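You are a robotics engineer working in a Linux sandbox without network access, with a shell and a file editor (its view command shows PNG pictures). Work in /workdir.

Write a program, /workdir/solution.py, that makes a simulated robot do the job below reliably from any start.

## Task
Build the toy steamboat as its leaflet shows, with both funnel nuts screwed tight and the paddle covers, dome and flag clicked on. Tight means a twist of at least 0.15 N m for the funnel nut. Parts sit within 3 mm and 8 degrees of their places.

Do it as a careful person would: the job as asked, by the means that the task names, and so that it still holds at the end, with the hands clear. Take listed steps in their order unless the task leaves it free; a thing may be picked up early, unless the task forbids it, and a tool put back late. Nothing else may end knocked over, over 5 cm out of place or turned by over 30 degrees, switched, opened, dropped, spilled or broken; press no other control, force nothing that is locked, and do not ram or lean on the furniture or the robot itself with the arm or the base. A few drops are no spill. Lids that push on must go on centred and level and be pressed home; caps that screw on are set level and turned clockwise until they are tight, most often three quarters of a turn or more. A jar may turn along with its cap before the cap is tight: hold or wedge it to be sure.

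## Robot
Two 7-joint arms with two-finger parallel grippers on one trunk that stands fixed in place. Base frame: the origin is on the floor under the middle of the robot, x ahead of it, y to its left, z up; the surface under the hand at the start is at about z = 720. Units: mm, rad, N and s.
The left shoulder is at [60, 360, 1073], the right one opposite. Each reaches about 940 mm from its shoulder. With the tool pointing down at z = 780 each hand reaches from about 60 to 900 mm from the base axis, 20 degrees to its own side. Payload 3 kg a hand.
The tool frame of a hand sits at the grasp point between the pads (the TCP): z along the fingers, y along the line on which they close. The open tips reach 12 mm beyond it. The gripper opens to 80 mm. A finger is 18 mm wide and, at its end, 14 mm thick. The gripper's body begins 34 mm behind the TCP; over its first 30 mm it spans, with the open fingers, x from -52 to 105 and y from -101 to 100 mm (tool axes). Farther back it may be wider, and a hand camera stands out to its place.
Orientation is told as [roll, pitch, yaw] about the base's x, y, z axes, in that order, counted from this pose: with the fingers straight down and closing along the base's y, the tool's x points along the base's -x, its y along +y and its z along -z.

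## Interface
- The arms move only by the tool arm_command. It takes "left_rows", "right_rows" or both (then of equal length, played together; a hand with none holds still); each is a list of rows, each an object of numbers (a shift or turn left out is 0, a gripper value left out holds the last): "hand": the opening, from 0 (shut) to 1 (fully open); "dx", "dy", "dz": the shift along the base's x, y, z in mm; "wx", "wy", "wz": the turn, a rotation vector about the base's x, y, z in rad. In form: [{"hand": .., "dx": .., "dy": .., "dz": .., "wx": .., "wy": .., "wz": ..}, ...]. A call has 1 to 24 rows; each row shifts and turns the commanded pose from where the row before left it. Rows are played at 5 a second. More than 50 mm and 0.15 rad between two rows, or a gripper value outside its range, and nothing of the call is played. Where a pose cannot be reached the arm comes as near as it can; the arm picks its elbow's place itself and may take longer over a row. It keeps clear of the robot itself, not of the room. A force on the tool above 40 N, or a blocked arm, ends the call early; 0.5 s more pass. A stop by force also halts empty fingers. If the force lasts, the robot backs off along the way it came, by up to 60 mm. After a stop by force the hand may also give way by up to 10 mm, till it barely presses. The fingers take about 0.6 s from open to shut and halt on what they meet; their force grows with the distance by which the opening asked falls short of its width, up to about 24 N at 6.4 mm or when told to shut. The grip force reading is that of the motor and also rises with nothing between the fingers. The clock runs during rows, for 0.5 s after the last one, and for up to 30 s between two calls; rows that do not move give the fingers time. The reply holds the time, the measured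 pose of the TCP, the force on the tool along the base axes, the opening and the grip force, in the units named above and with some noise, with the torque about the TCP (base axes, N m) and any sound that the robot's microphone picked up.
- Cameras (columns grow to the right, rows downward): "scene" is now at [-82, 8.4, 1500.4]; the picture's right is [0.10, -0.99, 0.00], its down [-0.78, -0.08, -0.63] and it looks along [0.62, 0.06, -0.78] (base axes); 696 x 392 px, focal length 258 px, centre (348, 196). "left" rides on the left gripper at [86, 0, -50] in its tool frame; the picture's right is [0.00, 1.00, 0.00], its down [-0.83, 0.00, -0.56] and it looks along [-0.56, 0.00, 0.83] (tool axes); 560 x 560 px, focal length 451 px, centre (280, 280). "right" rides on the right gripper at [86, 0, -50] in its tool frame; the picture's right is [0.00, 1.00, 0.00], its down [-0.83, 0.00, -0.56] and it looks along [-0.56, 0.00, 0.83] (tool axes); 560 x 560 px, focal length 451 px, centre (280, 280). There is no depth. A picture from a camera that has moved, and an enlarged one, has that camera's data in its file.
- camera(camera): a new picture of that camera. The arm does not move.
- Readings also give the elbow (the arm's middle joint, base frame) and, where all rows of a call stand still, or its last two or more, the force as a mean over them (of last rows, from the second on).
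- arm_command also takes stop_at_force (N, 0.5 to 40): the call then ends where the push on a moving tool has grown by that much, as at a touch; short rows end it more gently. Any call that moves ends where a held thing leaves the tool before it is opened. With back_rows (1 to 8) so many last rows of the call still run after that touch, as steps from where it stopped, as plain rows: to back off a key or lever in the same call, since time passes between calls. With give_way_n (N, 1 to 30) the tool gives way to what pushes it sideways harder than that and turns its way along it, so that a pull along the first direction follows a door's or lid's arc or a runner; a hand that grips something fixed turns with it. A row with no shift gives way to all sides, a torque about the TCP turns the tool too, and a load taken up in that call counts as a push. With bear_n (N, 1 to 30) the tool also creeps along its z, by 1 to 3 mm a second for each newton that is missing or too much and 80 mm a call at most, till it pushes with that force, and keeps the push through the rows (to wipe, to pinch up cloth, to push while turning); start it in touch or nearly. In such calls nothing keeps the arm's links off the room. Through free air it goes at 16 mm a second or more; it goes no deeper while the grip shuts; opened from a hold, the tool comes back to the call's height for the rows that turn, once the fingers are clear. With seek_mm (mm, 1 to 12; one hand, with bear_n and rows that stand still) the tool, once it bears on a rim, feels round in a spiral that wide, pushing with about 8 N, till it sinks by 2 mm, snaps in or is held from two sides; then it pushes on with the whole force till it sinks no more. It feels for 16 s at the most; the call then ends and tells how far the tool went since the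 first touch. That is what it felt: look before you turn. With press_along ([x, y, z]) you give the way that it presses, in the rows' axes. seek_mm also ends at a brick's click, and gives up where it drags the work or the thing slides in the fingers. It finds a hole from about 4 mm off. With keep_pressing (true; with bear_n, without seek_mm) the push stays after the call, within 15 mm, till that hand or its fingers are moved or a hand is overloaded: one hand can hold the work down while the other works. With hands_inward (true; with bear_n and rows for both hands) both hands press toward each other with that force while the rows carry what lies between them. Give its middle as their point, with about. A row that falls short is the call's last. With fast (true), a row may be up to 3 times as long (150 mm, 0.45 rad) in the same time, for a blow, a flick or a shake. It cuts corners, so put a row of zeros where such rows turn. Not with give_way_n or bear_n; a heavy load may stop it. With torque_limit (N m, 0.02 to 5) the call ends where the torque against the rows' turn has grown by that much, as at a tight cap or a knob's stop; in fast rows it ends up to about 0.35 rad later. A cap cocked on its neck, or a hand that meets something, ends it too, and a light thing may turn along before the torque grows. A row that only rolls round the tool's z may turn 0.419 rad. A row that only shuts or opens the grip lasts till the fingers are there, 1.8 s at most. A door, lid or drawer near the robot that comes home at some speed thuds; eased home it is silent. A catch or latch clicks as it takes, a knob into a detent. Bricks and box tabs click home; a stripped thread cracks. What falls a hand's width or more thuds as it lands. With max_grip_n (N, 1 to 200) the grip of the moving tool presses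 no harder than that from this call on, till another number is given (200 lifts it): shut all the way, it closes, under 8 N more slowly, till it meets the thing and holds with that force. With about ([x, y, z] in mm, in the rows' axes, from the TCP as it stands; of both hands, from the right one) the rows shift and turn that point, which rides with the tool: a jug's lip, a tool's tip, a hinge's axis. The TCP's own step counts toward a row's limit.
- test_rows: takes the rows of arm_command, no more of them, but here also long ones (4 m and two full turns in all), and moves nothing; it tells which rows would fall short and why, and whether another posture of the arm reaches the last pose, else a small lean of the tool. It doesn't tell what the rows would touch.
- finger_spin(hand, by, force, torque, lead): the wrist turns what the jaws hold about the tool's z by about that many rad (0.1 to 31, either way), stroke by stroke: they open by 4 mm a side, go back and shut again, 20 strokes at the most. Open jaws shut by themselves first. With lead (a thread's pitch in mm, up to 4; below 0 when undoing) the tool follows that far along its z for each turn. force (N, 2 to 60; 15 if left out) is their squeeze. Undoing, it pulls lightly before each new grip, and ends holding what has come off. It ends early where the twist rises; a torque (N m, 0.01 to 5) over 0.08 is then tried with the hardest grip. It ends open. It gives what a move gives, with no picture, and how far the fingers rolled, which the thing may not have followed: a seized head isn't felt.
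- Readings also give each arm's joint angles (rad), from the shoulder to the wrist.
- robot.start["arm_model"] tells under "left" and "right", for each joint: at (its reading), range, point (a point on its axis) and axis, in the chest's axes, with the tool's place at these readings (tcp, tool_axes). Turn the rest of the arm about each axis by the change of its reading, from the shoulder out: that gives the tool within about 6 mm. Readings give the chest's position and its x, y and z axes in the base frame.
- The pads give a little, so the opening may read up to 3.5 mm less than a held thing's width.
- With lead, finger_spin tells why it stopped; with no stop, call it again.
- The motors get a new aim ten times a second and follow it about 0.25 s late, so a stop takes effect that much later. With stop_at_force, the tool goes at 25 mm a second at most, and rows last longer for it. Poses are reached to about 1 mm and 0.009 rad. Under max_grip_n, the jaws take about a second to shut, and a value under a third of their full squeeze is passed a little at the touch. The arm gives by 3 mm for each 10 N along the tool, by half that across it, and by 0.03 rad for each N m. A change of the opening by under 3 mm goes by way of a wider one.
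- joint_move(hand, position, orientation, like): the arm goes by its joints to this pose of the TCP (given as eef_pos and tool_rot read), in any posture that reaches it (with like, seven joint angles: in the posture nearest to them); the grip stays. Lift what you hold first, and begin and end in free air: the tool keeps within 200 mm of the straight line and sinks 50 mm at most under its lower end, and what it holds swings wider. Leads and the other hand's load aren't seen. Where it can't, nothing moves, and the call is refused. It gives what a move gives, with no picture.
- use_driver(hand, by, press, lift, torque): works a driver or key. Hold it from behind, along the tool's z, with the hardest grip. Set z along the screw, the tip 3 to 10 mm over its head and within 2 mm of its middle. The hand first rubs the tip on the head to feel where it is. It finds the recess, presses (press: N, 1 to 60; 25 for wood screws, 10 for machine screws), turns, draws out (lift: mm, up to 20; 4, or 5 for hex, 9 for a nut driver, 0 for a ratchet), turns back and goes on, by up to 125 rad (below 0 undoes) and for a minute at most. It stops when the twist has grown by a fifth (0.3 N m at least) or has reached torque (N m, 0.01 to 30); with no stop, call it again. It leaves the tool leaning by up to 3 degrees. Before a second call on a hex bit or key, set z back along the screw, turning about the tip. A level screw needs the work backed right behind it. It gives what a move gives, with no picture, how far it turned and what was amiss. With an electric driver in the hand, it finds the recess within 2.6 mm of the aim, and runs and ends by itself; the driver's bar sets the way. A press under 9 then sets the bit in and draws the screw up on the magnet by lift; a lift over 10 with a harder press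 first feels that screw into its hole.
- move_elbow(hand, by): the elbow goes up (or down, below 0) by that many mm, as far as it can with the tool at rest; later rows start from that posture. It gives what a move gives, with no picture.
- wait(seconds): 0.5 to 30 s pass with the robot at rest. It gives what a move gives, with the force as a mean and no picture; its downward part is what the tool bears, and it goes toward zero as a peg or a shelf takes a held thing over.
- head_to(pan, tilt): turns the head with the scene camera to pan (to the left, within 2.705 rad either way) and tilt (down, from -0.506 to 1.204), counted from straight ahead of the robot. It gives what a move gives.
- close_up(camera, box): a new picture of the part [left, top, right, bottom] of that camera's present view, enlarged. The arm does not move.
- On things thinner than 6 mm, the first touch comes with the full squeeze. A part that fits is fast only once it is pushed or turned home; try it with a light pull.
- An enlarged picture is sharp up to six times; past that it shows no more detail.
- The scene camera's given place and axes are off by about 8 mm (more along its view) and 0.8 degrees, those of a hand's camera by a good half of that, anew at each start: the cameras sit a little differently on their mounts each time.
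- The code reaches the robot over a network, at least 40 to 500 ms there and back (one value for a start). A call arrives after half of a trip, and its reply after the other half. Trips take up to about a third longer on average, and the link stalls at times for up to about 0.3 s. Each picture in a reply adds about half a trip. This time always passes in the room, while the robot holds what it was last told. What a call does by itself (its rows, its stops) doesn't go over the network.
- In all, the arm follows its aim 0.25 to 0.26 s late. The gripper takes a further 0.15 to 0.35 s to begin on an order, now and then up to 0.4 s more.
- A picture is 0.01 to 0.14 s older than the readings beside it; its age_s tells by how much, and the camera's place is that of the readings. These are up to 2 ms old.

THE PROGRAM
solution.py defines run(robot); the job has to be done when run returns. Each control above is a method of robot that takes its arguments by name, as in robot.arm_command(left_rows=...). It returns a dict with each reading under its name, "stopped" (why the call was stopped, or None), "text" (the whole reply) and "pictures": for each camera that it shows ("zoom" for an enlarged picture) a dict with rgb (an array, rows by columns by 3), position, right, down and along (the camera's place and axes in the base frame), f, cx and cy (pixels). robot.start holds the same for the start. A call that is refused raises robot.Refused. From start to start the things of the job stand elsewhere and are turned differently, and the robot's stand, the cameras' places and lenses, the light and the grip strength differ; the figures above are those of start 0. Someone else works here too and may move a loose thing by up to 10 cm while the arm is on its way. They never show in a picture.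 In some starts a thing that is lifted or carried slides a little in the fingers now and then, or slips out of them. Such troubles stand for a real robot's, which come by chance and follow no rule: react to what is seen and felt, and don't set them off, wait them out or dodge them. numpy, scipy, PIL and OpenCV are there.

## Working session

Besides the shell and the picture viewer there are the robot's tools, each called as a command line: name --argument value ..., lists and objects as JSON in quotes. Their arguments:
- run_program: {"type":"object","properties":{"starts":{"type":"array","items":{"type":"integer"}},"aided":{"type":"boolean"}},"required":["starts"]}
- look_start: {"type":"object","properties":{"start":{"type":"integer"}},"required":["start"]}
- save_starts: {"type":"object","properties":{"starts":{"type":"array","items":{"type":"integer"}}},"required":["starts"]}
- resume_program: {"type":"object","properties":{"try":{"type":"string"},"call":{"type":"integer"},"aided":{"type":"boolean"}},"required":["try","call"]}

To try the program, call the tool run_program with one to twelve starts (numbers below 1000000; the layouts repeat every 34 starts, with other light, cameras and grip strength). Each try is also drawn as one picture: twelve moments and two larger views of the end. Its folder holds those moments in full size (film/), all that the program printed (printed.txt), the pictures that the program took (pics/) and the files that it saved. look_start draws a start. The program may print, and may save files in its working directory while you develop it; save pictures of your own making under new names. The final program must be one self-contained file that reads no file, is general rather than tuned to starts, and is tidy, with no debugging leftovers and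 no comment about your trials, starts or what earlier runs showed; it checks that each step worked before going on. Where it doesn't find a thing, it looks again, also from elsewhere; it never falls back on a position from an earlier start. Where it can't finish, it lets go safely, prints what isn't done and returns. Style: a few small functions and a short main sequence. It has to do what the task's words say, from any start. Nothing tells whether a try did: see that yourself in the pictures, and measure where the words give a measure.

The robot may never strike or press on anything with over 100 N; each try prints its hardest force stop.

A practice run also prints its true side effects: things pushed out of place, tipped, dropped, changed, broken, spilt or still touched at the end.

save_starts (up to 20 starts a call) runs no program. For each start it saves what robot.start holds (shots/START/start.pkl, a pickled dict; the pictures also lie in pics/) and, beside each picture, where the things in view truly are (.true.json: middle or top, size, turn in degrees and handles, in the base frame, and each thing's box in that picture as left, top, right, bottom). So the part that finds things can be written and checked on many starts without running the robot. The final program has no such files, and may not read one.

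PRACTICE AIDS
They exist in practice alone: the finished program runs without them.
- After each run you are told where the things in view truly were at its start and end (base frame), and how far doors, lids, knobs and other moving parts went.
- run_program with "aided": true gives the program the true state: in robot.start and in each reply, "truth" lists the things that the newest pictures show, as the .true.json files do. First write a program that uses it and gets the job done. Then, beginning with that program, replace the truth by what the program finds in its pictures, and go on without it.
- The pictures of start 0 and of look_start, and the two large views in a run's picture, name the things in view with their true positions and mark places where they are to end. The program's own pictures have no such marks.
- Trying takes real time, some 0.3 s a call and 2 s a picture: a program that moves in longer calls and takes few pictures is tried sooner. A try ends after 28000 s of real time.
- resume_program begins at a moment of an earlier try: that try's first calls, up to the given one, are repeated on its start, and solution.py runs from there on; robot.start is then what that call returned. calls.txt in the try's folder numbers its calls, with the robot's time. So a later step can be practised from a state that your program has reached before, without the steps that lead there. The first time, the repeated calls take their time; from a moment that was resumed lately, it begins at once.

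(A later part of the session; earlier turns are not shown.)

```bash
cd /workdir; cat src/a_geom.py src/b_kit.py
```

```text
"""Builds the toy steamboat.

Every part has a small mesh model that is fitted to the edges and colours of the pictures. All places are told in
the hull's frame (x to the bow, z up, origin on the deck in the ballast ring), to which each camera is calibrated.
The hand's frame has its origin at the TCP, z toward the wrist, y along the jaws and the camera on its -x side.
"""
from copy import copy
from dataclasses import dataclass
from functools import cache, cached_property
from itertools import chain, cycle, product

import cv2
import numpy as np
from numpy.linalg import inv, norm
from scipy.spatial import cKDTree
from scipy.spatial.transform import Rotation

# ---------------------------------------------------------------- poses and meshes

UP = np.array([0.0, 0.0, 1.0])


def pose(p=(0, 0, 0), R=np.eye(3)):
    T = np.eye(4)
    T[:3, :3], T[:3, 3] = R, p
    return T


def shift(x=0, y=0, z=0):
    return pose((x, y, z))


def turn(axis, degrees):
    return pose(R=Rotation.from_euler(axis, degrees, degrees=True).as_matrix())


def nudge(step):
    """The pose of a shift and a rotation vector."""
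    return pose(step[:3], Rotation.from_rotvec(step[3:]).as_matrix())


def step_of(T):
    return np.r_[T[:3, 3], Rotation.from_matrix(T[:3, :3]).as_rotvec()]


def apart(A, B):
    """The distance of two poses, a degree counting as a mm."""
    return norm(step_of(inv(A) @ B) * [1, 1, 1, 57, 57, 57])


def apply(T, points):
    return np.asarray(points, float) @ T[:3, :3].T + T[:3, 3]


def unit(v):
    return v / (norm(v, axis=-1, keepdims=True) + 1e-12)


def angle(a, b):
    return np.degrees(np.arccos(np.clip(a @ b, -1, 1)))


def lean_of(T):
    """The rotation vector that takes the vertical to the pose's z."""
    return unit(np.array([-T[1, 2], T[0, 2], 0])) * np.arccos(np.clip(T[2, 2], -1, 1))


def about(point, T):
    """The move T, made about a point instead of the origin."""
    return pose(point) @ T @ pose(-point)


def loft(rings, paints):
    """Triangles, and their paints, between successive closed rings of points."""
    paints = [paints] * len(rings) if isinstance(paints, str) else paints
    faces, colours = [], []
    for a, b, paint in zip(rings, rings[1:], paints):
        a2, b2 = np.roll(a, -1, 0), np.roll(b, -1, 0)
        faces += [np.stack([a, a2, b2], 1), np.stack([a, b2, b], 1)]
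        colours += [paint] * 2 * len(a)
    return np.concatenate(faces), np.array(colours)


def lathe(profile, paints, x=0, y=0, sides=24):
    a = np.arange(sides) * 2 * np.pi / sides
    k = 2 / (1 + np.cos(np.pi / sides))
    return loft([np.c_[x + k * r * np.cos(a), y + k * r * np.sin(a), np.full(sides, z)] for r, z in profile], paints)


def post(x, y, r, z0, z1, paint, chamfer=1.0):
    return lathe([(r, z0), (r, z1 - chamfer), (r - chamfer, z1), (0, z1)], paint, x, y, 16)


def ring(x, y, outer, inner, z0, z1, paint):
    return lathe([(inner, z0), (outer, z0), (outer, z1), (inner, z1), (inner, z0)], paint, x, y)


def tiers(levels, paints):
    """A loft through outlines, each at its height."""
    return loft([np.c_[outline, np.full(len(outline), z)] for outline, z in levels], paints)


def prism(outline, z0, z1, paints):
    middle = [np.mean(outline, 0)] * len(outline)
    return tiers([(middle, z0), (outline, z0), (outline, z1), (middle, z1)], paints)


def box(x0, x1, y0, y1, z0, z1, paints):
    return prism([(x0, y0), (x1, y0), (x1, y1), (x0, y1)], z0, z1, paints)


def rounded(x, y, r):
    """The outline of a rectangle with round corners."""
    corners = enumerate([(x - r, y - r), (r - x, y - r), (r - x, r - y), (x - r, r - y)])
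    return [(u + r * np.cos(a), v + r * np.sin(a)) for k, (u, v) in corners for a in (k + np.arange(4) / 3) * np.pi / 2]


def ball(centre, radii, paint, sides=18):
    a = np.linspace(0, np.pi, sides // 2 + 1)
    faces, paints = lathe(list(zip(np.sin(a), -np.cos(a))), paint, sides=sides)
    return faces * radii + centre, paints


def moved(piece, T):
    return apply(T, piece[0]), piece[1]


class Shape:
    """A painted triangle mesh."""

    def __init__(self, *pieces):
        faces, paints, edges = [], [], []
        for triangles, colours in pieces:
            solid = norm(np.cross(triangles[:, 1] - triangles[:, 0], triangles[:, 2] - triangles[:, 0]), axis=1) > 1e-6
            owner = {}
            for i, corners in enumerate(np.round(triangles[solid], 4) + 0.0, len(faces)):
                for k in range(3):
                    a, b = tuple(corners[k]), tuple(corners[k - 2])
                    if (b, a) in owner:
                        edges.append((a, b, i, owner[b, a]))
                    owner[a, b] = i
            faces += list(triangles[solid])
            paints += list(colours[solid])
        self.faces, self.paints = np.array(faces), np.array(paints)
        spans = np.cross(self.faces[:, 1] - self.faces[:, 0], self.faces[:, 2] - self.faces[:, 0])
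        self.normals, self.areas = unit(spans), norm(spans, axis=1) / 2
        self.ends, self.sides = np.array([e[:2] for e in edges]), np.array([e[2:] for e in edges])
        i, j = self.sides.T
        self.sharp = ((self.normals[i] * self.normals[j]).sum(1) < 0.75) | (self.paints[i] != self.paints[j])
        self.corners = np.unique(self.faces.reshape(-1, 3).round(3), axis=0)
        self.middle = (self.corners.min(0) + self.corners.max(0)) / 2
        self.radius = norm(self.corners - self.middle, axis=1).max()

    def spots(self, count):
        """Points spread evenly over the surface, and the faces that they lie on."""
        n = np.arange(count) + 0.5
        face = np.searchsorted(np.cumsum(self.areas), n / count * self.areas.sum())
        u, v = np.sqrt(n * 0.7548777 % 1)[:, None], (n * 0.5698403 % 1)[:, None]
        a, b, c = self.faces[face].transpose(1, 0, 2)
        return a + u * (b - a) + u * v * (c - b), face

    @cached_property
    def probes(self):
        return self.spots(160)

    @cached_property
    def cloud(self):
        """Points on the faces and along the sharp edges, some 4 mm apart."""
        edges = [np.linspace(a, b, int(norm(b - a) / 4) + 2)[1:] for a, b in self.ends[self.sharp]]
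        return np.concatenate([self.spots(int(self.areas.sum() / 25))[0], *edges])

    def facing(self, eye):
        return ((eye - self.faces[:, 0]) * self.normals).sum(1) > 0

    def hides(self, eye, points):
        """Which of the points the shape hides from the eye."""
        front = self.facing(eye)
        faces, rays = (self.faces[front] - eye).astype(np.float32), (points - eye).astype(np.float32)
        walls = np.cross(np.roll(faces, -1, 1), faces)
        i, j = np.nonzero((rays @ walls[:, 0].T >= 0) & (rays @ walls[:, 1].T >= 0) & (rays @ walls[:, 2].T >= 0))
        normals = self.normals[front][j]
        share = (faces[j, 0] * normals).sum(1) / (rays[i] * normals).sum(1)
        hidden = np.zeros(len(points), bool)
        hidden[i[(1 - share) * norm(rays[i], axis=1) > 0.8]] = True
        return hidden

    def outline(self, eye, count):
        """Points on the edges that the eye sees, and the directions of these edges."""
        a, b = self.facing(eye)[self.sides].T
        ends = self.ends[(a != b) | (self.sharp & a)]
        way = ends[:, 1] - ends[:, 0]
        length = norm(np.cross(way, unit(ends[:, 0] - eye)), axis=1) + 1e-9
        along = (np.arange(count) + 0.5) / count * length.sum()
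        k = np.searchsorted(np.cumsum(length), along)
        points = ends[k, 1] - way[k] * ((np.cumsum(length)[k] - along) / length[k])[:, None]
        seen = ~self.hides(eye, points)
        return points[seen], unit(way[k][seen])


# ---------------------------------------------------------------- the kit

ON_EDGE = turn("x", 90)
TABLE, BOARD = -44.0, -35.0
BOARD_SPAN = (-254, 325.5, -249, 92)
WHEEL_STANDS = [(-210, -128), (-210, -208)]
# Level surfaces that a part can rest on above the table: x0, x1, y0, y1, z.
FLOORS = [(*BOARD_SPAN, BOARD), (-104, 150, -50, 50, 0), (150, 185, -22, 22, 0), (-42, 42, -82, 82, 0),
          *[(x - 28, x + 28, y - 9, y + 9, -29) for x, y in WHEEL_STANDS]]


def hull_shape():
    half = [(-106.7, 22), (-98.6, 40), (-79.7, 50), (95.5, 50), (135, 43), (170.5, 26.8), (195, 4.9)]
    pieces = [prism([(x, -y) for x, y in half] + half[::-1], -1.5, 0, "deck"),
              ring(0, 0, 18, 14.4, 0, 5.5, "red"), ring(132, 0, 15, 11.4, 0, 5.5, "red"),
              ring(173, 0, 10, 6.6, 0, 13.6, "red"),
              post(-82, 0, 6.4, 0, 36, "white"), post(83, 0, 7.2, 0, 20, "white")]
    for side in (1, -1):
        walls = [(42, 50.1, 81.8, -28), (42, 50.1, 81.8, 0), (28.2, 56.7, 75.9, 0), (28.2, 56.7, 75.9, -28)]
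        rings = [np.array([(-x, a, z), (x, a, z), (x, b, z), (-x, b, z)]) * [side, side, 1] for x, a, b, z in walls]
        pieces += [loft(rings, "red"), post(29 * side, 0, 3.9, 0, 82, "white")]
        pieces += [post(x, 66 * side, 2.5, 0, 8, "red", 0.7) for x in (-36, 36)]
    return pieces


def board_shape():
    x0, x1, y0, y1 = BOARD_SPAN
    middle, x, y = np.array([x0 + x1, y0 + y1]) / 2, (x1 - x0) / 2, (y1 - y0) / 2
    return [prism(rounded(x, y, 12) + middle, TABLE, BOARD, "wood"),
            prism(rounded(x - 5.5, y - 5.5, 7) + middle, BOARD - 0.5, BOARD + 0.02, "grey")]


def holders_shape():
    pieces = [ring(286, 52, 10, 6.6, BOARD, -23, "wood"), post(294, -11, 3.8, BOARD, -28, "wood")]
    pieces += [box(x - 3, x + 3, -235.5, -199.5, BOARD, -28, "wood") for x in (-8.4, 78.5)]
    for (x, y), side in product(WHEEL_STANDS, (1, -1)):
        pieces.append(box(x - 28, x + 28, *sorted((y + 9.4 * side, y + 15.5 * side)), BOARD, 0.5, "wood"))
    return pieces


def cover_shape():
    def arch(radius, height, half_width, paint="white"):
        start = np.arcsin(1 - height / radius)
        a = np.linspace(start, np.pi - start, 13)
        outline = np.c_[radius * np.cos(a), radius * (np.sin(a) - 1) + height]
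        faces, paints = moved(prism(outline, -half_width, half_width, paint), ON_EDGE)
        return faces, np.where(faces[:, :, 2].max(1) < 0.1, "steel", paints)  # The hollow looks grey.

    ears = [ring(x, 0, 6.7, 2.9, 0, 5.5, "white") for x in (-36, 36)]
    patches = moved(arch(16.5, 11.1, 15.55, "blue"), shift(z=2.5))
    hollow = box(-27, 27, -13.1, 13.1, -0.02, 1, "steel")
    return Shape(arch(30.2, 23.6, 15.5), arch(30.22, 23.62, 13.1), patches, hollow, *ears)


def slab_shape(x, y, corner, height, paint, hollow=0):
    """A slab with a hole for each stud; it is hollow from below up to some height."""
    outer, inner = np.array(rounded(x, y, corner)), np.array(rounded(x - 3, y - 3, 0.5))
    levels = (0 * inner, hollow), (inner, hollow), (inner, 0), (outer, 0), (outer, height), (0 * outer, height)
    bore = [(0, hollow - 0.02), (4.7, hollow - 0.02), (4.7, height + 0.02), (0, height + 0.02)]
    return Shape(tiers(levels, ["steel" if hollow else paint] * 2 + [paint] * 3),
                 *[lathe(bore, "black", u, 0, 16) for u in (-29, 29)])


def buoy_shape(paint):
    a = np.linspace(0, 2 * np.pi, 13) + np.pi / 12
    r, z = (np.sign(u) * abs(u) ** 0.48 for u in (np.sin(a), -np.cos(a)))
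    return Shape(lathe(list(zip(12.43 + 5.17 * r, 5.5 + 5.5 * z)), paint))


def pinches(width, *heights, azimuths=(0,)):
    """Places for the middle of the pads' ends, the better ones first: y is the line of the jaws, z the way up."""
    return [(shift(z=z) @ turn("z", a), width) for z in heights for a in azimuths]


@dataclass(eq=False)
class Kind:
    """A sort of thing. It looks the same at `spins` turns about its z (0: at all), and upside down if it flips.

    Homes are the poses in which the board has holders for it.
    """
    name: str
    paint: str
    shape: Shape
    pinches: tuple = ()
    spins: int = 0
    flips: bool = False
    homes: tuple = ()


HULL = Kind("hull", "deck", Shape(*hull_shape()), spins=1)
PLATE, HOLDERS = Shape(*board_shape()), Shape(*holders_shape())
FIXTURES = Shape(*hull_shape(), *board_shape(), *holders_shape())
LEAFLET = Kind("leaflet", "paper", Shape(
    moved(prism([(0, 0), (150, 0), (150, 260)], -212, 212, "paper"), turn("xz", (90, 90)))), spins=1)
CABIN = Kind("cabin", "white", slab_shape(50, 26, 2, 27.5, "white", hollow=24.5), pinches(52, 22, 14, 25) +
             [(shift(x, 0, z), 52) for z in (23, 10) for x in (-15, 15, -30, 30)], spins=2)
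ROOF = Kind("roof", "blue", slab_shape(53.75, 27.85, 5.7, 7.8, "blue"), [(shift(x, 0, 5.2), 55.7) for x in (0, -20, 20)],
            spins=2, flips=True, homes=[shift(35.5, -217, -27.5)])
HOUSE = Kind("wheelhouse", "white", Shape(lathe(
    [(0, 20), (7.8, 20), (7.8, 0), (19, 0), (19, 26), (19, 35.5), (19, 42), (6, 42), (6, 47), (5, 48), (0, 48)],
    ["white"] * 4 + ["teal"] + ["white"] * 5)), pinches(38, 30, 35, 22))
COVER = Kind("paddle cover", "white", cover_shape(),
             pinches(31, 9, 14, 18) + [(shift(0, y, 6) @ turn("z", 90), 59) for y in (-13, 13)], spins=2)
WHEEL = Kind("paddle wheel", "green", Shape(
    *[lathe([(0, -z), (r, -z), (r, z), (0, z)], "green", sides=32) for r, z in ((23, 8), (23.02, 6.3))],
    lathe([(0, -14), (2.5, -14), (2.5, 14), (0, 14)], "steel", sides=10)),
    [(shift(y=14) @ inv(ON_EDGE), 16), (np.eye(4), 46)], flips=True,
    homes=[shift(x, y, -5.4) @ ON_EDGE for x, y in WHEEL_STANDS])
DOME = Kind("dome", "blue", Shape(lathe(
    [(0, 7), (6.3, 7), (6.3, 0), (21.8, 0), (21.8, 9)] +
    [(20.8 * np.cos(a), 9 + 9 * np.sin(a)) for a in np.radians([0, 20, 38, 55, 72, 90])], "blue", sides=32)),
    pinches(43.6, 5.5))
FUNNEL = Kind("funnel", "yellow", Shape(lathe(
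    [(4.55, 0), (11.9, 0), (11.9, 12.5), (11.9, 20), (11.9, 33.3), (6, 33.3), (4.55, 31.8), (4.55, 0)],
    ["yellow", "yellow", "red"] + ["yellow"] * 4)), pinches(23.8, 20, 25, 14), flips=True)
DUCK = Kind("duck", "yellow", Shape(
    lathe([(0, 0), (10.8, 0), (10.8, 10), (0, 10)], "yellow"), ball((-1, 0, 18), (15, 12.6, 11), "yellow"),
    ball((5, 0, 33), (8.8, 8.8, 8.8), "yellow"), ball((14.3, 0, 32), (5.2, 4.7, 1.9), "orange", 10)),
    pinches(25.2, 14, 18) + pinches(26.5, 17, azimuths=(30, -30)) + pinches(29.3, 17, azimuths=(60, -60, 90)), spins=1)
NUT = Kind("funnel nut", "black", Shape(ring(0, 0, 14.8, 4.3, 0, 14, "black")), pinches(29.6, 6.5), flips=True)
BUOYS = [Kind(paint + " lifebuoy", paint, buoy_shape(paint), pinches(35.2, 5.5), flips=True)
         for paint in ("orange", "white", "purple")]
FLAG = Kind("flag", "red", Shape(
    lathe([(0, 12), (4.1, 12), (4.1, 0), (7.9, 0), (7.9, 20), (4.7, 23), (0, 23)], "red", sides=16),
    moved(prism([(-31.7, 12.3), (-6, 3.2), (-6, 21)], -0.75, 0.75, "red"), ON_EDGE)),
    pinches(15.8, 8, 14, azimuths=(0, 20, -20)) + [(turn("z", a) @ shift(3.5, 0, 11), 15.8) for a in (63, -63)] +
    [(shift(-11.9, 0, 12) @ turn("z", 90), 39.6)], spins=1)
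MAST = Kind("mast", "brown", Shape(lathe(
    [(0, 0), (5.85, 0), (5.85, 66), (3.8, 66), (3.8, 77), (2.8, 78), (0, 78)], "brown", sides=16)),
    pinches(11.7, 48, 56, 60), homes=[shift(286, 52, BOARD)])
BALLAST = Kind("ballast", "steel", Shape(lathe([(0, 0), (13.5, 0), (13.5, 21.1), (12.6, 22), (0, 22)], "steel")),
               pinches(27, 20.5, 12), flips=True)
# The plainest things come first, so that they are not taken for later ones.
SEARCH_ORDER = [CABIN, ROOF, HOUSE, COVER, WHEEL, DOME, FUNNEL, DUCK, NUT, MAST, *BUOYS, FLAG, BALLAST]


@dataclass(eq=False)
class Seat:
    """Where a part belongs. It meets its mate `lead` mm higher, and may be let go up to `slide` mm higher."""
    kind: Kind
    T: np.ndarray
    lead: float
    slide: float = 0
    fastening: str = ""


# In the leaflet's order.
SEATS = [Seat(BALLAST, shift(), 5.5, slide=12),
         *[Seat(WHEEL, shift(0, y, -5.8) @ ON_EDGE, 30, slide=4) for y in (66, -66)],
         *[Seat(COVER, shift(0, y), 19, fastening="click") for y in (66, -66)],
         Seat(CABIN, shift(), 82, slide=20),
         Seat(ROOF, shift(z=27.5), 54.5, slide=10),
         *[Seat(FUNNEL, shift(x, 0, 35.3), 46.7, slide=10) for x in (-29, 29)],
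         *[Seat(NUT, shift(x, 0, 68.6), 13.4, fastening="screw") for x in (-29, 29)],
         Seat(HOUSE, shift(83), 20, slide=8),
         Seat(DUCK, shift(132), 5.5),
         Seat(MAST, shift(173), 13.6),
         Seat(DOME, shift(83, 0, 42), 6, fastening="click"),
         Seat(FLAG, shift(173, 0, 66), 12, fastening="click"),
         *[Seat(buoy, shift(-82, 0, 11 * k), 36 - 11 * k, slide=28 - 11 * k) for k, buoy in enumerate(BUOYS)]]

# Hue and its spread in degrees, then the ranges of saturation and of brightness.
PAINTS = dict(yellow=(42, 7, 0.62, 1, 0.25, 2), orange=(22, 6, 0.62, 1, 0.3, 2), brown=(23, 6, 0.52, 0.8, 0.12, 0.52),
              red=(2, 13, 0.48, 1, 0.12, 2), green=(135, 30, 0.3, 1, 0.05, 2), blue=(220, 10, 0.3, 1, 0.15, 2),
              teal=(200, 12, 0.2, 1, 0.15, 2), purple=(282, 22, 0.28, 1, 0.1, 2), black=(0, 180, 0, 0.45, 0, 0.39),
              white=(0, 180, 0, 0.17, 0.72, 2), paper=(0, 180, 0, 0.2, 0.6, 2), steel=(0, 180, 0, 0.2, 0.25, 2),
              deck=(38, 9, 0.22, 0.42, 0.72, 2))


def floor_under(points):
    z = np.full(len(points), TABLE)
    for x0, x1, y0, y1, level in FLOORS:
        z[(points[:, 0] > x0) & (points[:, 0] < x1) & (points[:, 1] > y0) & (points[:, 1] < y1)] = level
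    return z
```

```bash
cd /workdir; cat src/c_see.py
```

```text
# ---------------------------------------------------------------- seeing

SURE, LIKELY = 0.52, 0.25  # scores of a sighting
FREE, LEVEL = (1, 1, 1, 1, 1, 1), (1, 1, 1, 0.05, 0.05, 1)  # the freedoms to shift and to turn in a fit


class Camera:
    """One camera, with the corrections that make its pictures agree with the hull."""

    def __init__(self, robot, name, frame):
        self.robot, self.name = robot, name
        self.frame, self.mount, self.lens, self.tint = frame, np.eye(4), 1.0, np.ones(3)
        self.offset = np.zeros(3)  # from the place that a picture tells to the one that the arm's reading gives

    def look(self):
        return View(self, self.robot.camera(camera=self.name)["pictures"][self.name])

    def close_up(self, view, points):
        """An enlarged picture of the part of the view that holds these points."""
        pixels = np.clip(view.pixel(points), 0, view.size)
        corners = [float(u) for u in (*pixels.min(0), *pixels.max(0))]
        return View(self, self.robot.close_up(camera=self.name, box=corners)["pictures"]["zoom"])

    def calibrate(self, views, shape, reaches):
        """Fits the hull's place, the camera's mount and its lens; returns the share of edges that agree."""
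        sigma = np.r_[[50] * 3, [0.2] * 3, [6] * 3, [0.012] * 3, 0.004]
        for reach in reaches:
            rows = []
            for view in views:
                points, pixels, across = view.outline(shape, np.eye(4), 700)
                own, push, seen = view.jacobian(np.eye(4), points, across)
                J = np.c_[own, -push, -np.cross(seen, push), ((pixels - view.centre) * across).sum(1)]
                rows.append(view.evidence(J, points, pixels, across, reach))
            step, support = align(rows, reach, np.r_[np.zeros(6), step_of(self.mount), self.lens - 1], sigma)
            self.frame, self.mount = self.frame @ nudge(step[:6]), self.mount @ nudge(step[6:12])
            self.lens *= 1 + step[12]
        return support

    def balance(self, views):
        """Sets the white balance and the gain by the grey board."""
        grid = np.array(list(product(range(-230, 310, 15), range(-230, 80, 15), [BOARD])))
        grid = grid[floor_under(grid) == BOARD]
        colour = np.median(np.concatenate([sample(v.rgb, v.pixel(grid[v.sees(grid)])) for v in views]), 0)
        self.tint = 135 / colour


def strongest(finds):
    """Tuples that begin with a score, the best first."""
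    return sorted(finds, key=lambda find: -find[0])


def sample(image, pixels):
    """The image's values at these pixels, and zero outside of it."""
    values = cv2.remap(image, pixels.reshape(-1, pixels.shape[-2], 2).astype(np.float32), None, cv2.INTER_LINEAR)
    return values.reshape(pixels.shape[:-1] + image.shape[2:])


class View:
    """A picture; blockers are the shapes, with their poses, that may hide things in it."""

    def __init__(self, camera, picture):
        axes = np.array([picture["right"], picture["down"], picture["along"]]).T
        self.camera, self.told = camera, pose(picture["position"], Rotation.from_matrix(axes).as_matrix())
        self.told_f, self.centre = picture["f"], np.array([picture["cx"], picture["cy"]]) - 0.5
        self.rgb, self.size = picture["rgb"], np.array(picture["rgb"].shape[1::-1])
        self.blockers, self.maps = [], {}

    @property
    def T(self):
        return inv(self.camera.frame) @ pose(self.camera.offset) @ self.told @ self.camera.mount

    @property
    def f(self):
        return self.told_f * self.camera.lens

    def eye(self, T=np.eye(4)):
        return (inv(T) @ self.T)[:3, 3]

    def pixel(self, points):
        q = apply(inv(self.T), points)
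        return q[..., :2] / np.maximum(q[..., 2:], 1) * self.f + self.centre

    def ground(self, pixels, z):
        """Where the rays of these pixels meet the level z."""
        rays = np.insert((np.asarray(pixels) - self.centre) / self.f, 2, 1, axis=-1) @ self.T[:3, :3].T
        return self.eye() + rays * (z - self.eye()[2]) / np.minimum(rays[..., 2:], -1e-3)

    def scale(self, points):
        """Pixels to the mm."""
        return self.f / np.maximum(apply(inv(self.T), points)[..., 2], 10)

    def margin(self, point):
        pixel = self.pixel(point)
        return np.minimum(pixel, self.size - pixel).min()

    def sees(self, points):
        pixels = self.pixel(points)
        seen = ((pixels > 2) & (pixels < self.size - 3)).all(1)
        for shape, T in self.blockers:
            rays, middle = unit(points - self.eye()), apply(T, shape.middle) - self.eye()
            near = seen & (norm(np.cross(rays, middle), axis=1) < shape.radius)
            if near.any():
                seen[near] = ~shape.hides(self.eye(T), apply(inv(T), points[near]))
        return seen

    def outline(self, shape, T, count):
        """The shape's edge points that this view shows, their pixels and the directions across them."""
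        points, ways = shape.outline(self.eye(T), count)
        seen = self.sees(apply(T, points))
        points, ways = points[seen], ways[seen]
        pixels = self.pixel(apply(T, points))
        return points, pixels, unit(self.pixel(apply(T, points + 0.1 * ways)) - pixels)[:, ::-1] * [1, -1]

    def jacobian(self, T, points, across):
        """Pixel shifts across the edges for small moves of a thing in its own frame, and along the camera's axes."""
        M = inv(self.T) @ T
        seen = apply(M, points)
        push = np.c_[across, -(across * seen[:, :2]).sum(1) / seen[:, 2]] * self.f / seen[:, 2:]
        own = push @ M[:3, :3]
        return np.c_[own, np.cross(points, own)], push, seen

    @cached_property
    def slopes(self):
        image = cv2.GaussianBlur(np.sqrt(self.rgb.astype(np.float32) * 255), (0, 0), 1.2)
        return [cv2.Sobel(image, -1, 1 - k, k, scale=0.15) for k in (0, 1)]

    @cached_property
    def colours(self):
        image = cv2.GaussianBlur(self.rgb, (0, 0), 0.8) * (self.camera.tint / 255).astype(np.float32)
        return cv2.split(cv2.cvtColor(image, cv2.COLOR_RGB2HSV))

    def likeness(self, paint):
        """How like the paint each pixel is, from 0 to 1."""
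        if paint not in self.maps:
            (h, s, v), (hue, spread, s0, s1, v0, v1) = self.colours, PAINTS[paint]
            misses = [(abs((h - hue + 180) % 360 - 180) - spread) / 4, (s0 - s) / 0.08, (s - s1) / 0.08,
                      (v0 - v) / 0.08, (v - v1) / 0.08]
            self.maps[paint] = np.clip(1 - np.max(misses, 0), 0, 1)
        return self.maps[paint]

    def unexplained(self):
        """A mask of the pixels that show no blocker, but for the floors among them."""
        mask = np.ones(self.size[::-1], np.uint8)
        for shape, T in self.blockers:
            faces = apply(T, shape.faces)
            pixels = np.round(self.pixel(faces)).astype(np.int32)
            for i in np.argsort(faces[:, :, 2].min(1)):
                cv2.fillConvexPoly(mask, pixels[i], int(shape.paints[i] in ("grey", "deck")))
        return cv2.erode(mask, np.ones((7, 7)))

    def contrast(self, pixels, across):
        """How strong the picture's edges are across these directions, and how clean (0 to 1)."""
        gx, gy = (sample(slope, pixels) for slope in self.slopes)
        nx, ny = across[..., :1].astype(np.float32), across[..., 1:].astype(np.float32)
        power = norm(gx * nx + gy * ny, axis=-1)
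        clean = np.maximum(power - 1.5 * norm(gx * ny - gy * nx, axis=-1), 0) ** 2
        return power, clean / (clean + 4)

    def evidence(self, J, points, pixels, across, reach):
        """For each edge point, in mm: its row of J, the offsets of the best picture edges, their strengths, a pixel."""
        size = 1 / self.scale(points)[:, None]
        if not len(points):
            return J, np.zeros((0, 4)), np.zeros((0, 4)), size
        steps = np.arange(-(span := int(max(2.5 * reach / np.median(size), 2)) + 2), span + 1)
        power, clean = self.contrast(pixels[:, None] + steps[:, None] * across[:, None], across[:, None])
        a, b, c = power[:, :-2], power[:, 1:-1], power[:, 2:]
        strength = clean[:, 1:-1] * ((b > a) & (b >= c))
        offset = steps[1:-1] + np.clip((c - a) / (2 * (2 * b - a - c) + 1e-6), -1, 1)
        best = np.argsort(-strength, 1)[:, :4]
        return J * size, np.take_along_axis(offset, best, 1) * size, np.take_along_axis(strength, best, 1), size


def align(rows, reach, drift, sigma):
    """The step that lays edge points on the picture edges near them, and the share of them that then agree.

    The parameters are held to where they began (drift is how far they have come) by their standard deviations.
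    """
    J, offset, strength, size = (np.concatenate(column) for column in zip(*rows))
    step = np.zeros(len(drift))
    if len(J) < 10:
        return step, 0.0
    hold = (np.median(size) / sigma) ** 2 * len(J) / 50
    for width in np.geomspace(reach, reach / 2.5, 6):
        gap = offset - (J @ step)[:, None]
        near = strength * np.exp(-0.5 * (gap / np.maximum(width, 0.7 * size)) ** 2)
        total = near.sum(1) + 1e-9
        weight, gap = total / (total + 0.25), (near * gap).sum(1) / total
        step += np.linalg.solve((J.T * weight) @ J + np.diag(hold), J.T @ (weight * gap) - hold * (drift + step))
    return step, weight.mean()


def fit(views, shape, T, reaches, sigma, pivot=None):
    """Moves a shape from pose T on to the pictures' edges; returns the share of edges that agree, and its pose.

    Sigma tells how freely it shifts along and turns about the axes of a pivot. By default these are the hull's
    axes at the shape's middle.
    """
    start, pivot = T, pose(shape.middle, T[:3, :3].T) if pivot is None else pivot
    for reach in reaches:
        rows = []
        for view in views:
            points, pixels, across = view.outline(shape, T, 200)
            J = view.jacobian(T @ pivot, apply(inv(pivot), points), across)[0]
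            rows.append(view.evidence(J, apply(T, points), pixels, across, reach))
        step, support = align(rows, reach, step_of(inv(start @ pivot) @ T @ pivot), np.array(sigma))
        T = T @ pivot @ nudge(step) @ inv(pivot)
    return support, T


def pin_down(views, shape, T):
    """Fits a shape to near views from two sides. What is nearly level is taken for level, if that fits as well."""
    support, T = fit(views, shape, T, (4, 2.5, 1.5, 0.8, 0.5), (4, 4, 4, 0.15, 0.15, 0.15))
    lean = lean_of(T)
    spare = (norm(lean) + np.pi / 4) % (np.pi / 2) - np.pi / 4
    if abs(spare) < 0.2:
        level = about(apply(T, shape.middle), nudge(np.r_[0, 0, 0, -spare * unit(lean)])) @ T
        flat, level = fit(views, shape, level, (1.5, 0.8, 0.5), (3, 3, 3, 1e-4, 1e-4, 0.15))
        if flat > support - (0.03 if abs(spare) > 0.08 else 0.07):
            return flat, level
    return support, T


def score(view, kind, T, shifts=np.zeros((1, 2))):
    """How well the picture shows the thing at pose T, for each of some shifts in pixels."""
    shape, eye = kind.shape, view.eye(T)
    points, faces = shape.probes
    normals, paints = shape.normals[faces], shape.paints[faces]
    # White and steel walls take the colour of their surroundings.
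    telling = ~np.isin(paints, ("white", "steel")) | (normals @ T[2, :3] > 0.6)
    seen = telling & ((unit(eye - points) * normals).sum(1) > 0.2)
    seen[seen] = ~shape.hides(eye, points[seen])
    whole = seen.sum()
    seen[seen] = view.sees(apply(T, points[seen]))
    _, rim, across = view.outline(shape, T, 70)
    if len(rim) < 10 or seen.sum() < max(3, 0.3 * whole):
        return np.zeros(len(shifts))
    inside = view.pixel(apply(T, points)) + shifts[:, None]
    colour = sum(sample(view.likeness(paint), inside[:, seen & (paints == paint)]).sum(1)
                 for paint in set(paints[seen])) / seen.sum()
    corners, ways = view.pixel(apply(T, shape.corners)), np.c_[np.cos(np.arange(19) / 3), np.sin(np.arange(19) / 3)]
    halo = corners[(corners @ ways.T).argmax(0)] + ways * 3 * view.scale(T[:3, 3])
    edges = view.contrast(rim + shifts[:, None], across)[1].mean(1)
    spill = 1 - edges if kind.paint == "steel" else sample(view.likeness(kind.paint), halo + shifts[:, None]).mean(1)
    return colour * (1 - spill) * (0.3 + edges) / 1.3 * (seen.sum() / whole) ** 0.25


def seeds(view, kind):
    """Unexplained patches of the kind's paint and size, as (strength, view, pixel)."""
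    patch = view.likeness(kind.paint) * (kind is not BALLAST)
    if kind in (BALLAST, COVER):  # These may look grey, like the board, and show only by standing out.
        odd = cv2.absdiff(view.rgb, cv2.medianBlur(view.rgb, 75)) * view.camera.tint
        patch = np.maximum(patch, view.likeness("steel") * np.clip(odd.max(2) / 20 - 0.6, 0, 1))
    patch = patch * view.unexplained()
    size = 0.17 * np.sqrt(kind.shape.areas.sum()) * view.scale(view.ground(view.size / 2, BOARD))
    k = min(1, 3 / size)
    small = cv2.resize(patch, None, fx=k, fy=k, interpolation=cv2.INTER_AREA)
    blob = cv2.GaussianBlur(small, (0, 0), size * k) - cv2.GaussianBlur(small, (0, 0), 2 * size * k)
    rows, columns = np.nonzero((blob == cv2.dilate(blob, np.ones((7, 7)))) & (blob > 0.02))
    pixels = (np.c_[columns, rows] + 0.5) / k - 0.5
    on_table = (abs(view.ground(pixels, BOARD)[:, :2] - [30, 20]) < [540, 315]).all(1)
    margin = np.minimum(np.minimum(pixels, view.size - pixels).min(1) / (4 * size), 1)
    return [(s, view, p) for s, p in zip((blob[rows, columns] * margin)[on_table], pixels[on_table])]


def attitudes(kind):
    """The ways that a loose part may lie, in groups with their likelihood: level, leaning, on its side, upside down."""
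    spins = range(0, 360 // kind.spins, 30) if kind.spins else [0]
    rolls = range(0, 360 // kind.spins, 45) if kind.spins else [0]
    sides = [turn("zx", (roll, 90)) for roll in rolls]
    sides = [side for side in sides if np.ptp(apply(side, kind.shape.corners)[:, 2]) < 54]
    groups = [(1, [turn("z", spin) for spin in spins]),
              (0.93, [turn("zxz", (roll, 25, way)) for roll in rolls for way in range(0, 360, 90)]),
              (0.93, [turn("z", way) @ side for side in sides for way in range(0, 360 >> kind.flips, 30)]),
              (0.75, [turn("xz", (180, spin)) for spin in spins if not kind.flips])]
    return [group for group in groups if group[1]]


def rest(view, shape, attitude, pixel):
    """The pose of a shape that stands on the floor with its middle at the pixel."""
    R = attitude[:3, :3]
    corners = (shape.corners - shape.middle) @ R.T
    foot = corners[corners[:, 2] < corners[:, 2].min() + 3].mean(0)
    for level in sorted({TABLE, *(floor[4] for floor in FLOORS)}, reverse=True):
        middle = view.ground(pixel, level - corners[:, 2].min())
        if floor_under((middle + foot)[None])[0] >= level:
            return pose(middle - R @ shape.middle, R)


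def recognise(view, kind, poses, loose=FREE):
    """Slides the poses over the picture and fits the best of them; returns the best score and pose."""
    shape, found, bare = kind.shape, [], copy(view)
    bare.blockers = []
    for T in poses:
        middle = apply(T, shape.middle)
        shifts = np.array(list(product(np.linspace(-0.6, 0.6, 11), repeat=2))) * shape.radius * view.scale(middle)
        scores = score(bare, kind, T, shifts)
        place = view.ground(view.pixel(middle) + shifts[scores.argmax()], middle[2])
        found.append((scores.max(), pose(place - middle) @ T))
    found = strongest(found)
    reaches, fitted = np.geomspace(shape.radius / 7, 0.6, 5), [(0, poses[0])]
    for first, T in found[:4]:
        if first > max(0.1, 0.7 * found[0][0]):
            support, T = fit([view], shape, T, reaches, np.repeat([min(shape.radius / 4, 30), 0.25], 3) * loose)
            fitted.append((score(view, kind, T)[0] * np.sqrt(support), T))
    return strongest(fitted)[0]


def identify(view, kind, pixel):
    """The score and the pose of the part that best explains the picture round a pixel."""
    shape, found = kind.shape, []
    for weight, group in attitudes(kind):
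        best, T = recognise(view, kind, [rest(view, shape, A, pixel) for A in group], FREE if found else LEVEL)
        found.append((weight * best, best, T))
        if found[0][0] > SURE + 0.15:
            break
    _, best, T = strongest(found)[0]
    # The floor tells the distance better than the size does.
    return best, rest(view, shape, T, view.pixel(apply(T, shape.middle)))


def search(views, kind, count):
    """The likeliest places of so many parts of this kind in the views, as (score, pose)."""
    shape, tried, found = kind.shape, [], []
    for home in kind.homes:
        view = max(views, key=lambda v: v.margin(apply(home, shape.middle)))
        _, T = fit([view], shape, home, (3, 2, 1.2), (1, 1, 0.5, 0.03, 0.03, 0.03))
        found.append((score(view, kind, T)[0] * 1.3, T))
    patches = strongest(seed for view in views for seed in seeds(view, kind))
    for strength, view, pixel in patches:
        place = view.ground(pixel, BOARD + 10)
        sure = [apply(T, shape.middle) for s, T in found if s > SURE]
        if len(sure) >= count or len(tried) == 8 or strength < patches[0][0] / 8:
            break
        if all(norm(place - p) > 12 for p in tried) and all(norm(place - p) > shape.radius for p in sure):
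            tried.append(place)
            found.append(identify(view, kind, pixel))
    kept = []
    for s, T in strongest(found):
        if s > LIKELY and all(norm(apply(T - U, shape.middle)) > 0.7 * shape.radius for _, U in kept):
            kept.append((s, T))
    return kept[:count]


def locate(views, kind, T):
    """The pose of a part that the last view and another show, at about T or elsewhere; None if they don't."""
    def guesses():
        yield [T, recognise(views[-1], kind, [T], LEVEL)[1]]
        yield [U for view in views for _, U in search([view], kind, 1)]

    found = []
    for poses in guesses():
        for _, U in (pin_down(views, kind.shape, guess) for guess in poses):
            *others, last = (fit([view], kind.shape, U, [0.5], [0.1] * 3 + [0.001] * 3)[0] for view in views)
            support, looks = (max(others) + last) / 2, max(score(view, kind, U)[0] for view in views)
            found.append(((support + min(looks, 0.6) / 2) * (min(max(others), last) > 0.15), support, U))
        best, support, U = strongest(found)[0]
        if best > 0.72:
            break
    return U if best > 0.5 or best and support > 0.33 else None  # A glaring picture shows edges, but no colours.


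def grasp_seen(view, kind, hand, grasp):
    """The hand's pose in the frame of the part that it holds, which may have slid since it was `grasp`."""
    def fitted(slip, freedom=(2, 0.3, 2, 0.01, 0.03)):
        sigma = *freedom, 0.05 if kind.spins == 1 else 0.01
        return fit([view], kind.shape, hand @ slip @ inv(grasp), (2, 1.2, 0.8, 0.5, 0.3), sigma, grasp)

    support, T = fitted(np.eye(4))
    slips = [shift(z=-mm) @ turn("y", a) for mm, a in product((0, 4, 8, 12, 16), (0, 10, -10))][1:]
    best, U = strongest(map(fitted, slips))[0]
    T = U if best > support + 0.05 else T
    if apart(hand, T @ grasp) < 4:  # Unless it slid, the pick tells its distance better than its size does.
        _, T = fitted(np.eye(4), (0.25, 0.3, 0.7, 0.005, 0.007))
    unseen = 0 if kind.spins else step_of(grasp @ inv(hand) @ T)[5]  # A round part may as well not have turned.
    return turn("z", np.degrees(unseen)) @ inv(T) @ hand
```

```bash
cd /workdir; cat src/d_arm.py src/e_plan.py
```

```text
# ---------------------------------------------------------------- the arms

class Trouble(Exception):
    """A step has not worked."""


FINGER = Shape(box(-9.5, 9.5, 0, 14, -12.5, 5, "hand"), box(-10.5, 10.5, 0, 25, 5, 35, "hand"))
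CAMERA_IN_HAND = shift(-86, 0, 50) @ turn("y", -34.2)  # its -z is the line of sight
ROOM = 5  # by how much the open jaws are wider than a part, at least
GIVE = 0.5  # mm by which the hand yields to a newton


def hand_pose(reply, side):
    return pose(reply[side + "_eef_pos"], Rotation.from_euler("xyz", reply[side + "_tool_rot"]).as_matrix())


class Arm:
    """One arm with its hand and camera. Poses are those of the hand, in the hull's frame."""

    def __init__(self, robot, side, frame):
        self.robot, self.side, self.sign = robot, side, 1 if side == "left" else -1
        self.camera, self.shoulder = Camera(robot, side, frame), np.array([60, 360 * self.sign, 1073])
        self.sight, self.refused, self.heard = 1.0, [], ""
        self.note(robot.start)

    def note(self, reply):
        """Takes in the readings. They, and the aim that the motors were last given, are in the base frame."""
        self.reading, self.opening = hand_pose(reply, self.side), reply[self.side + "_opening"]
        self.wound = np.abs(reply[self.side + "_joint angles"])[[2, 4]].max() > 0.9
        force = np.array(reply[self.side + "_force"])
        self.pressing = norm(force) > 3.5
        self.aim = pose(-GIVE * force * self.pressing) @ self.reading
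        self.heard += reply.get("heard") or ""
        return reply["stopped"]

    @property
    def T(self):
        return inv(self.camera.frame) @ self.reading

    @property
    def parking(self):
        return inv(self.camera.frame) @ shift(380, 600 * self.sign, 1080) @ turn("z", -20 * self.sign)

    @property
    def home(self):
        return shift(-150 * self.sign, -130, 220) @ turn("z", 90 - 45 * self.sign)

    def fingers(self, width=0):
        return [(FINGER, self.T @ turn("z", a) @ shift(y=max(self.opening, width) / 2)) for a in (0, 180)]

    def yaw(self, T):
        """For a pose in the base frame: the yaw in the middle of the wrist's range, and the twist from there."""
        x, y, _ = T[:3, 3] + 200 * T[:3, 2] - self.shoulder
        middle = np.arctan2(y, x) - self.sign * np.pi / 4
        return middle, (np.arctan2(T[1, 0] - T[0, 1], T[0, 0] + T[1, 1]) - middle + np.pi) % (2 * np.pi) - np.pi

    def strain(self, T):
        """How awkward a pose is for this arm; infinite where it is out of reach."""
        lean = angle(UP, T[:3, 2])
        if lean > 66 or abs(T[2, 1]) > 0.45 or any(norm((T - U) * [40, 40, 40, 1]) < 12 for U in self.refused):
            return np.inf
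        T = self.camera.frame @ T
        twist, change = abs(np.degrees(self.yaw(T)[1])), angle(T[:3, 0], self.reading[:3, 0])
        way = self.shoulder - apply(T, 207 * UP)
        reach = norm(way - 88 * unit(way - T[:3, 2] * (way @ T[:3, 2])))
        if twist > 160 or not 225 < reach < 715:
            return np.inf
        return (twist / 150) ** 4 + lean / 60 + max(0, 300 - reach, reach - 620) / 50 + min(change, 20) / 80

    def path(self, poses, mm, radians):
        """The poses with steps between them, turning the way that the wrist can go."""
        stops = [np.r_[T[:3, 3], lean_of(T)[:2], sum(self.yaw(T))] for T in self.camera.frame @ poses]
        path = [poses[0]]
        for a, b in zip(stops, stops[1:]):
            count = int(max(norm((b - a)[:3]) / mm, (norm((b - a)[3:5]) + abs(b - a)[5]) / radians)) + 1
            for p in np.linspace(a, b, count + 1)[1:]:
                path.append(inv(self.camera.frame) @ nudge(np.r_[p[:5], 0]) @ turn("z", np.degrees(p[5])))
        return path

    def rows(self, poses, mm, radians):
        path = self.camera.frame @ self.path([inv(self.camera.frame) @ self.aim, *poses], mm, radians)
        steps = [np.r_[B[:3, 3] - A[:3, 3], step_of(B @ inv(A))[3:]] for A, B in zip(path, path[1:])]
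        return [dict(zip(("dx", "dy", "dz", "wx", "wy", "wz"), step.tolist())) for step in steps]

    def reaches(self, *poses):
        reply = self.robot.test_rows(**{self.side + "_rows": self.rows(poses, 600, 1.5)})
        return self.side + " hand would fall short" not in reply

    def manages(self, *stages):
        """Whether the arm gets through these lists of poses; if not, it refuses the end of the first that fails."""
        if self.reaches(*chain(*stages)):
            return True
        self.refused += [stage[-1] for k, stage in enumerate(stages, 1) if not self.reaches(*chain(*stages[:k]))][:1]
        return False

    def command(self, rows, goal=None, **options):
        """Plays rows that lead to a goal; returns why they were stopped, if they were."""
        for k in range(0, len(rows), 24):
            if stopped := self.note(self.robot.arm_command(**{self.side + "_rows": rows[k:k + 24]}, **options)):
                return stopped
        # A single arrival is off by chance; only a part of its error is worth making up for.
        if goal is not None and (self.pressing or apart(goal, self.T) < 3):
            self.aim = self.camera.frame @ goal @ nudge(0.35 * step_of(inv(goal) @ self.T) * (not self.pressing))

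    def move(self, *poses, opening=None):
        rows = self.rows(poses, 45, 0.14)
        if opening is not None:
            rows[0]["hand"] = min(opening / 80, 1)
        stopped = self.command(rows + [{}], poses[-1])
        if stopped or apart(self.T, poses[-1]) > 8:
            raise Trouble(f"the {self.side} arm did not arrive: {stopped or 'it fell short'}")

    def swing(self, T):
        """Goes by the joints to a pose high over the table, ending with the elbow up."""
        T = self.camera.frame @ T
        x, y, _ = T[:3, 3] - self.shoulder
        self.note(self.robot.joint_move(hand=self.side, position=T[:3, 3].tolist(),
                                        orientation=Rotation.from_matrix(T[:3, :3]).as_euler("xyz").tolist(),
                                        like=[float(-self.sign * np.arctan2(y, x)), 0, 0, 2.3, 0, 1, -0.8]))

    def ease(self):
        """Stops pressing."""
        if self.pressing:
            self.command(self.rows([self.T], 4, 0.05) + [{}], self.T)

    def feel(self, T, force, mm=4):
        """Goes gently to a pose, or till it touches something; returns whether it did."""
        touched = bool(self.command(self.rows([T], mm, 0.05), T, stop_at_force=force)) or self.pressing
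        self.ease()
        return touched

    def centre(self, T):
        """Goes gently to a pose, and tries again while it is off sideways; returns whether it touched something."""
        for _ in range(5):
            if self.feel(T, 5):
                return True
            if norm((self.T - T)[:2, 3]) < 0.55:
                break
        return False

    def seek(self):
        """Feels round for the hole under what the hand holds."""
        self.command([{}] * 3, bear_n=8, seek_mm=3, press_along=[0, 0, -1])
        self.ease()

    def grip(self, opening):
        self.command([{"hand": min(opening / 80, 1)}, {}, {}], inv(self.camera.frame) @ self.aim)

    def screw(self):
        """Turns what the jaws hold clockwise for a while; returns whether it has come tight."""
        stopped = self.note(self.robot.finger_spin(hand=self.side, by=25, force=20, torque=0.25, lead=1.8))
        return "torque" in (stopped or "")


# ---------------------------------------------------------------- planning grasps and paths

PITCHES = [0] + [sign * a for a in (12, 25, 40, 52, 64, 77, 90, 116, 132, 150) for sign in (1, -1)]


def hand_boxes(opening):
    """The half of the hand on its +y side, as the low and the high corners of boxes."""
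    w = opening / 2
    boxes = np.array([(-9, w, -12, 9, w + 14, 4), (-9, w, 4, 9, w + 17, 9), (-9, w, 9, 9, w + 20.5, 15),
                      (-10, w, 15, 10, w + 25, 35), (-20, 0, 34.5, 20, 100, 105), (20, 0, 44.5, 54, 17, 105),
                      (-107, 0, 49, -73, 14, 95), (-77, 0, 69, -20, 6, 95), (-50, 0, 105, 50, 100, 300)])
    return boxes[:, :3], boxes[:, 3:]


def gap(T, opening, cloud):
    """How near the hand at pose T comes to the points, up to 20 mm."""
    low, high = hand_boxes(opening)
    points = apply(inv(T), cloud).astype(np.float32)
    points[:, 1] = abs(points[:, 1])
    points = points[((points > low.min(0) - 20) & (points < high.max(0) + 20)).all(1)][:, None]
    return norm(np.maximum(np.maximum(low - points, points - high), 0), axis=2).min(initial=20)


def near(cloud, T):
    return cloud[(norm(cloud[:, :2] - T[:2, 3], axis=1) < 190) & (cloud[:, 2] > T[2, 3] - 30)]


def clearance(points):
    """How near the points come to the floor."""
    return (points[:, 2] - floor_under(points)).min(initial=100)


def height(T, opening):
    """How near the hand at pose T comes to the floor."""
    low, high = hand_boxes(opening)
    corners = np.concatenate([np.where(pick, low, high) for pick in product((0, 1), (0, 1), [1])])
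    return clearance(apply(T, np.r_[corners, corners * [1, -1, 1]]))


@cache
def grasps(kind):
    """The hand's poses in the part's frame, as (cost, pose, width), the best first."""
    found = []
    for rank, (pinch, width) in enumerate(kind.pinches):
        for pitch, yaw in product(PITCHES, (0, 180) if kind.spins == 1 else [0]):
            grasp = pinch @ turn("z", yaw) @ turn("y", pitch) @ shift(z=8)
            if (abs(pitch) <= 90 or not kind.flips) and gap(grasp, width + ROOM + 2, kind.shape.cloud) > 2:
                found.append((0.3 * rank + abs(pitch) / 20, grasp, width))
    return sorted(found, key=lambda grasp: grasp[0])


def twins(kind, T):
    """The poses in which a part would look as it does at T, apart from flips."""
    if kind.spins:
        return [T @ turn("z", a) for a in range(0, 360, 360 // kind.spins)]
    x, y, _ = T[2, :3] if abs(T[2, 2]) < 0.999 else T[0, :3]
    return [T @ turn("z", np.degrees(np.arctan2(y, x)) + a) for a in range(0, 360, 15)]


def astray(kind, T, seat):
    """How far a part at pose T is from its pose in the seat, as a share of what is let pass."""
    tilt, spin = (angle(T[:3, k], seat[:3, k]) for k in (2, 0))
    degrees = max(min(tilt, 180 - tilt) if kind.flips else tilt, (0, spin, min(spin, 180 - spin))[kind.spins])
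    return max(norm(apply(T - seat, kind.shape.middle)) / 2.7, degrees / 6.5)


def best_hold(arm, grasp, width, poses, cloud, slide, limit=np.inf):
    """Of a part's poses the one where the hand has the most ease and room: (cost, part's pose, hand's rise)."""
    best, opening = (limit, None, 0), width + ROOM
    for strain, T in sorted(((arm.strain(T @ grasp), T) for T in poses), key=lambda s: s[0]):
        for rise in np.arange(slide, -1, -1) if strain + 0.15 < best[0] else ():
            hand = shift(z=rise) @ T @ grasp
            if height(hand, opening) < 1 or (room := gap(hand, opening, cloud)) < 0.7:
                break
            cost = strain + rise / 4 + 1.5 / room
            if cost < best[0] and gap(hand @ shift(z=25), opening, cloud) > 0.7:
                best = cost, T, rise
    return best if best[1] is not None else (np.inf, None, 0)


def free_spots(arms, kind, cloud):
    """Some level places that both arms reach, well apart and with the most room round them for such a part."""
    radius = norm(kind.shape.corners[:, :2], axis=1).max() + 8
    spots = np.array(list(product(range(-380, 441, 20), range(-210, 31, 20), [0])), float)
    floors = [floor_under(spots + corner) for corner in product((-radius, radius), (-radius, radius), [0])]
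    spots[:, 2] = floors[0]
    reach = np.max([norm((apply(arm.camera.frame, spots) - arm.shoulder)[:, :2], axis=1) for arm in arms], 0)
    room = cKDTree(cloud[cloud[:, 2] > TABLE + 10, :2]).query(spots[:, :2])[0] - radius
    fit_for_it = (np.ptp(floors, axis=0) == 0) & (spots[:, 2] <= BOARD) & (reach < 780) & (room > 0)
    chosen = []
    for spot in spots[fit_for_it][np.argsort((reach / 20 - np.minimum(room, 60))[fit_for_it])]:
        if all(norm(spot - other) > 70 for other in chosen):
            chosen.append(spot)
    return chosen[:5]


def best_rest(arm, kind, grasp, width, spots, cloud, limit=np.inf):
    """Where to stand a part that is held so, as nearly as it will sit in its seat: (cost, part's pose)."""
    wanted = angle(UP, next(seat for seat in SEATS if seat.kind is kind).T[:3, 2])
    leans = np.arange(-64, 65)
    attitudes = [pose(R=(turn("y", lean) @ inv(grasp))[:3, :3]) for lean in leans]
    tilts = np.array([abs(angle(UP, A[:3, 2]) - wanted) for A in attitudes]) + abs(leans) / 100
    for k in sorted(range(tilts.argmin() % 6, len(tilts), 6), key=lambda k: tilts[k]):
        corners = apply(attitudes[k], kind.shape.corners)
        standing = pose(-np.r_[corners.mean(0)[:2], corners[:, 2].min()]) @ attitudes[k]
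        poses = [pose(spot) @ turn("z", a) @ standing for spot in spots for a in range(0, 360, 30)]
        cost, T, _ = best_hold(arm, grasp, width, poses, cloud, 0, limit - tilts[k] / 6)
        if T is not None:
            return cost + tilts[k] / 6, T
    return np.inf, None


def way_out(points, cloud):
    """The level shift that takes these points farthest from the cloud, and rather toward the middle of the board."""
    tree, middle = cKDTree(cloud), np.array([30, -130, 0]) - points.mean(0)

    def room(way):
        gaps = sum(min(tree.query(points + share * way)[0].min(), 20) for share in (0.25, 0.5, 1))
        return gaps + 5 * unit(way) @ unit(middle) + 3 * min(0, clearance(points + way))

    return max((apply(turn("z", a), [45, 0, 0]) for a in range(0, 360, 20)), key=room)


def jaws(T, width, cloud):
    """How wide to open round a part: as wide as there is room for."""
    room = {more: min(gap(T, width + more, cloud), 4 * height(T, width + more), 4) for more in (16, 12, 8, ROOM)}
    return width + max(room, key=room.get)


def viewpoint(point, distance, yaw, tilt):
    """The hand's pose that turns its camera to a point, from this far and tilted so far from straight down."""
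    return pose(point) @ turn("yz", (-tilt, yaw)) @ shift(z=distance) @ inv(CAMERA_IN_HAND)


def raised(T, z):
    return shift(z=max(0, z - T[2, 3])) @ T


def lookout(arm, point, opening, cloud, other=None, tilts=(34, 55)):
    """A free pose from which the hand's camera sees a point from near, and from another side than from `other`."""
    def sight(T):
        return unit((T @ CAMERA_IN_HAND)[:3, 3] - point)

    def cost(T):
        turning = 0 if other is None else angle(T[:3, 0], other[:3, 0])
        return min(arm.strain(T), 50) + T[2, 3] / 60 + turning / 100

    poses = [viewpoint(point, *how) for how in product((150, 190, 250), range(0, 360, 15), tilts)]
    poses = sorted((T for T in poses if other is None or angle(sight(T), sight(other)) > 29), key=cost)
    return next((T for T in poses if min(gap(T, opening, cloud), height(T, opening)) > 14), poses[0])


def route(arm, goal, opening, cloud, load):
    """The lowest way to the goal that keeps the hand, and the points that it carries, clear of the cloud."""
    start, tree = arm.T, cKDTree(cloud)

    def clear(T):
        carried = apply(T, load)
        return (height(T, opening) > 12 and clearance(carried) > 10 and gap(T, opening, cloud) > 12
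                and np.isinf(tree.query(carried, distance_upper_bound=10)[0]).all())

    for a, b in sorted(product(range(0, 301, 30), repeat=2), key=lambda z: sum(z) + max(z) / 9):
        way = [raised(start, a), raised(goal, b)]
        if min(a - start[2, 3], b - goal[2, 3]) > -30 and all(map(clear, arm.path(way, 20, 0.15)[1:-1])):
            return way + [goal]
    return [raised(start, 300), raised(goal, 300), goal]
```

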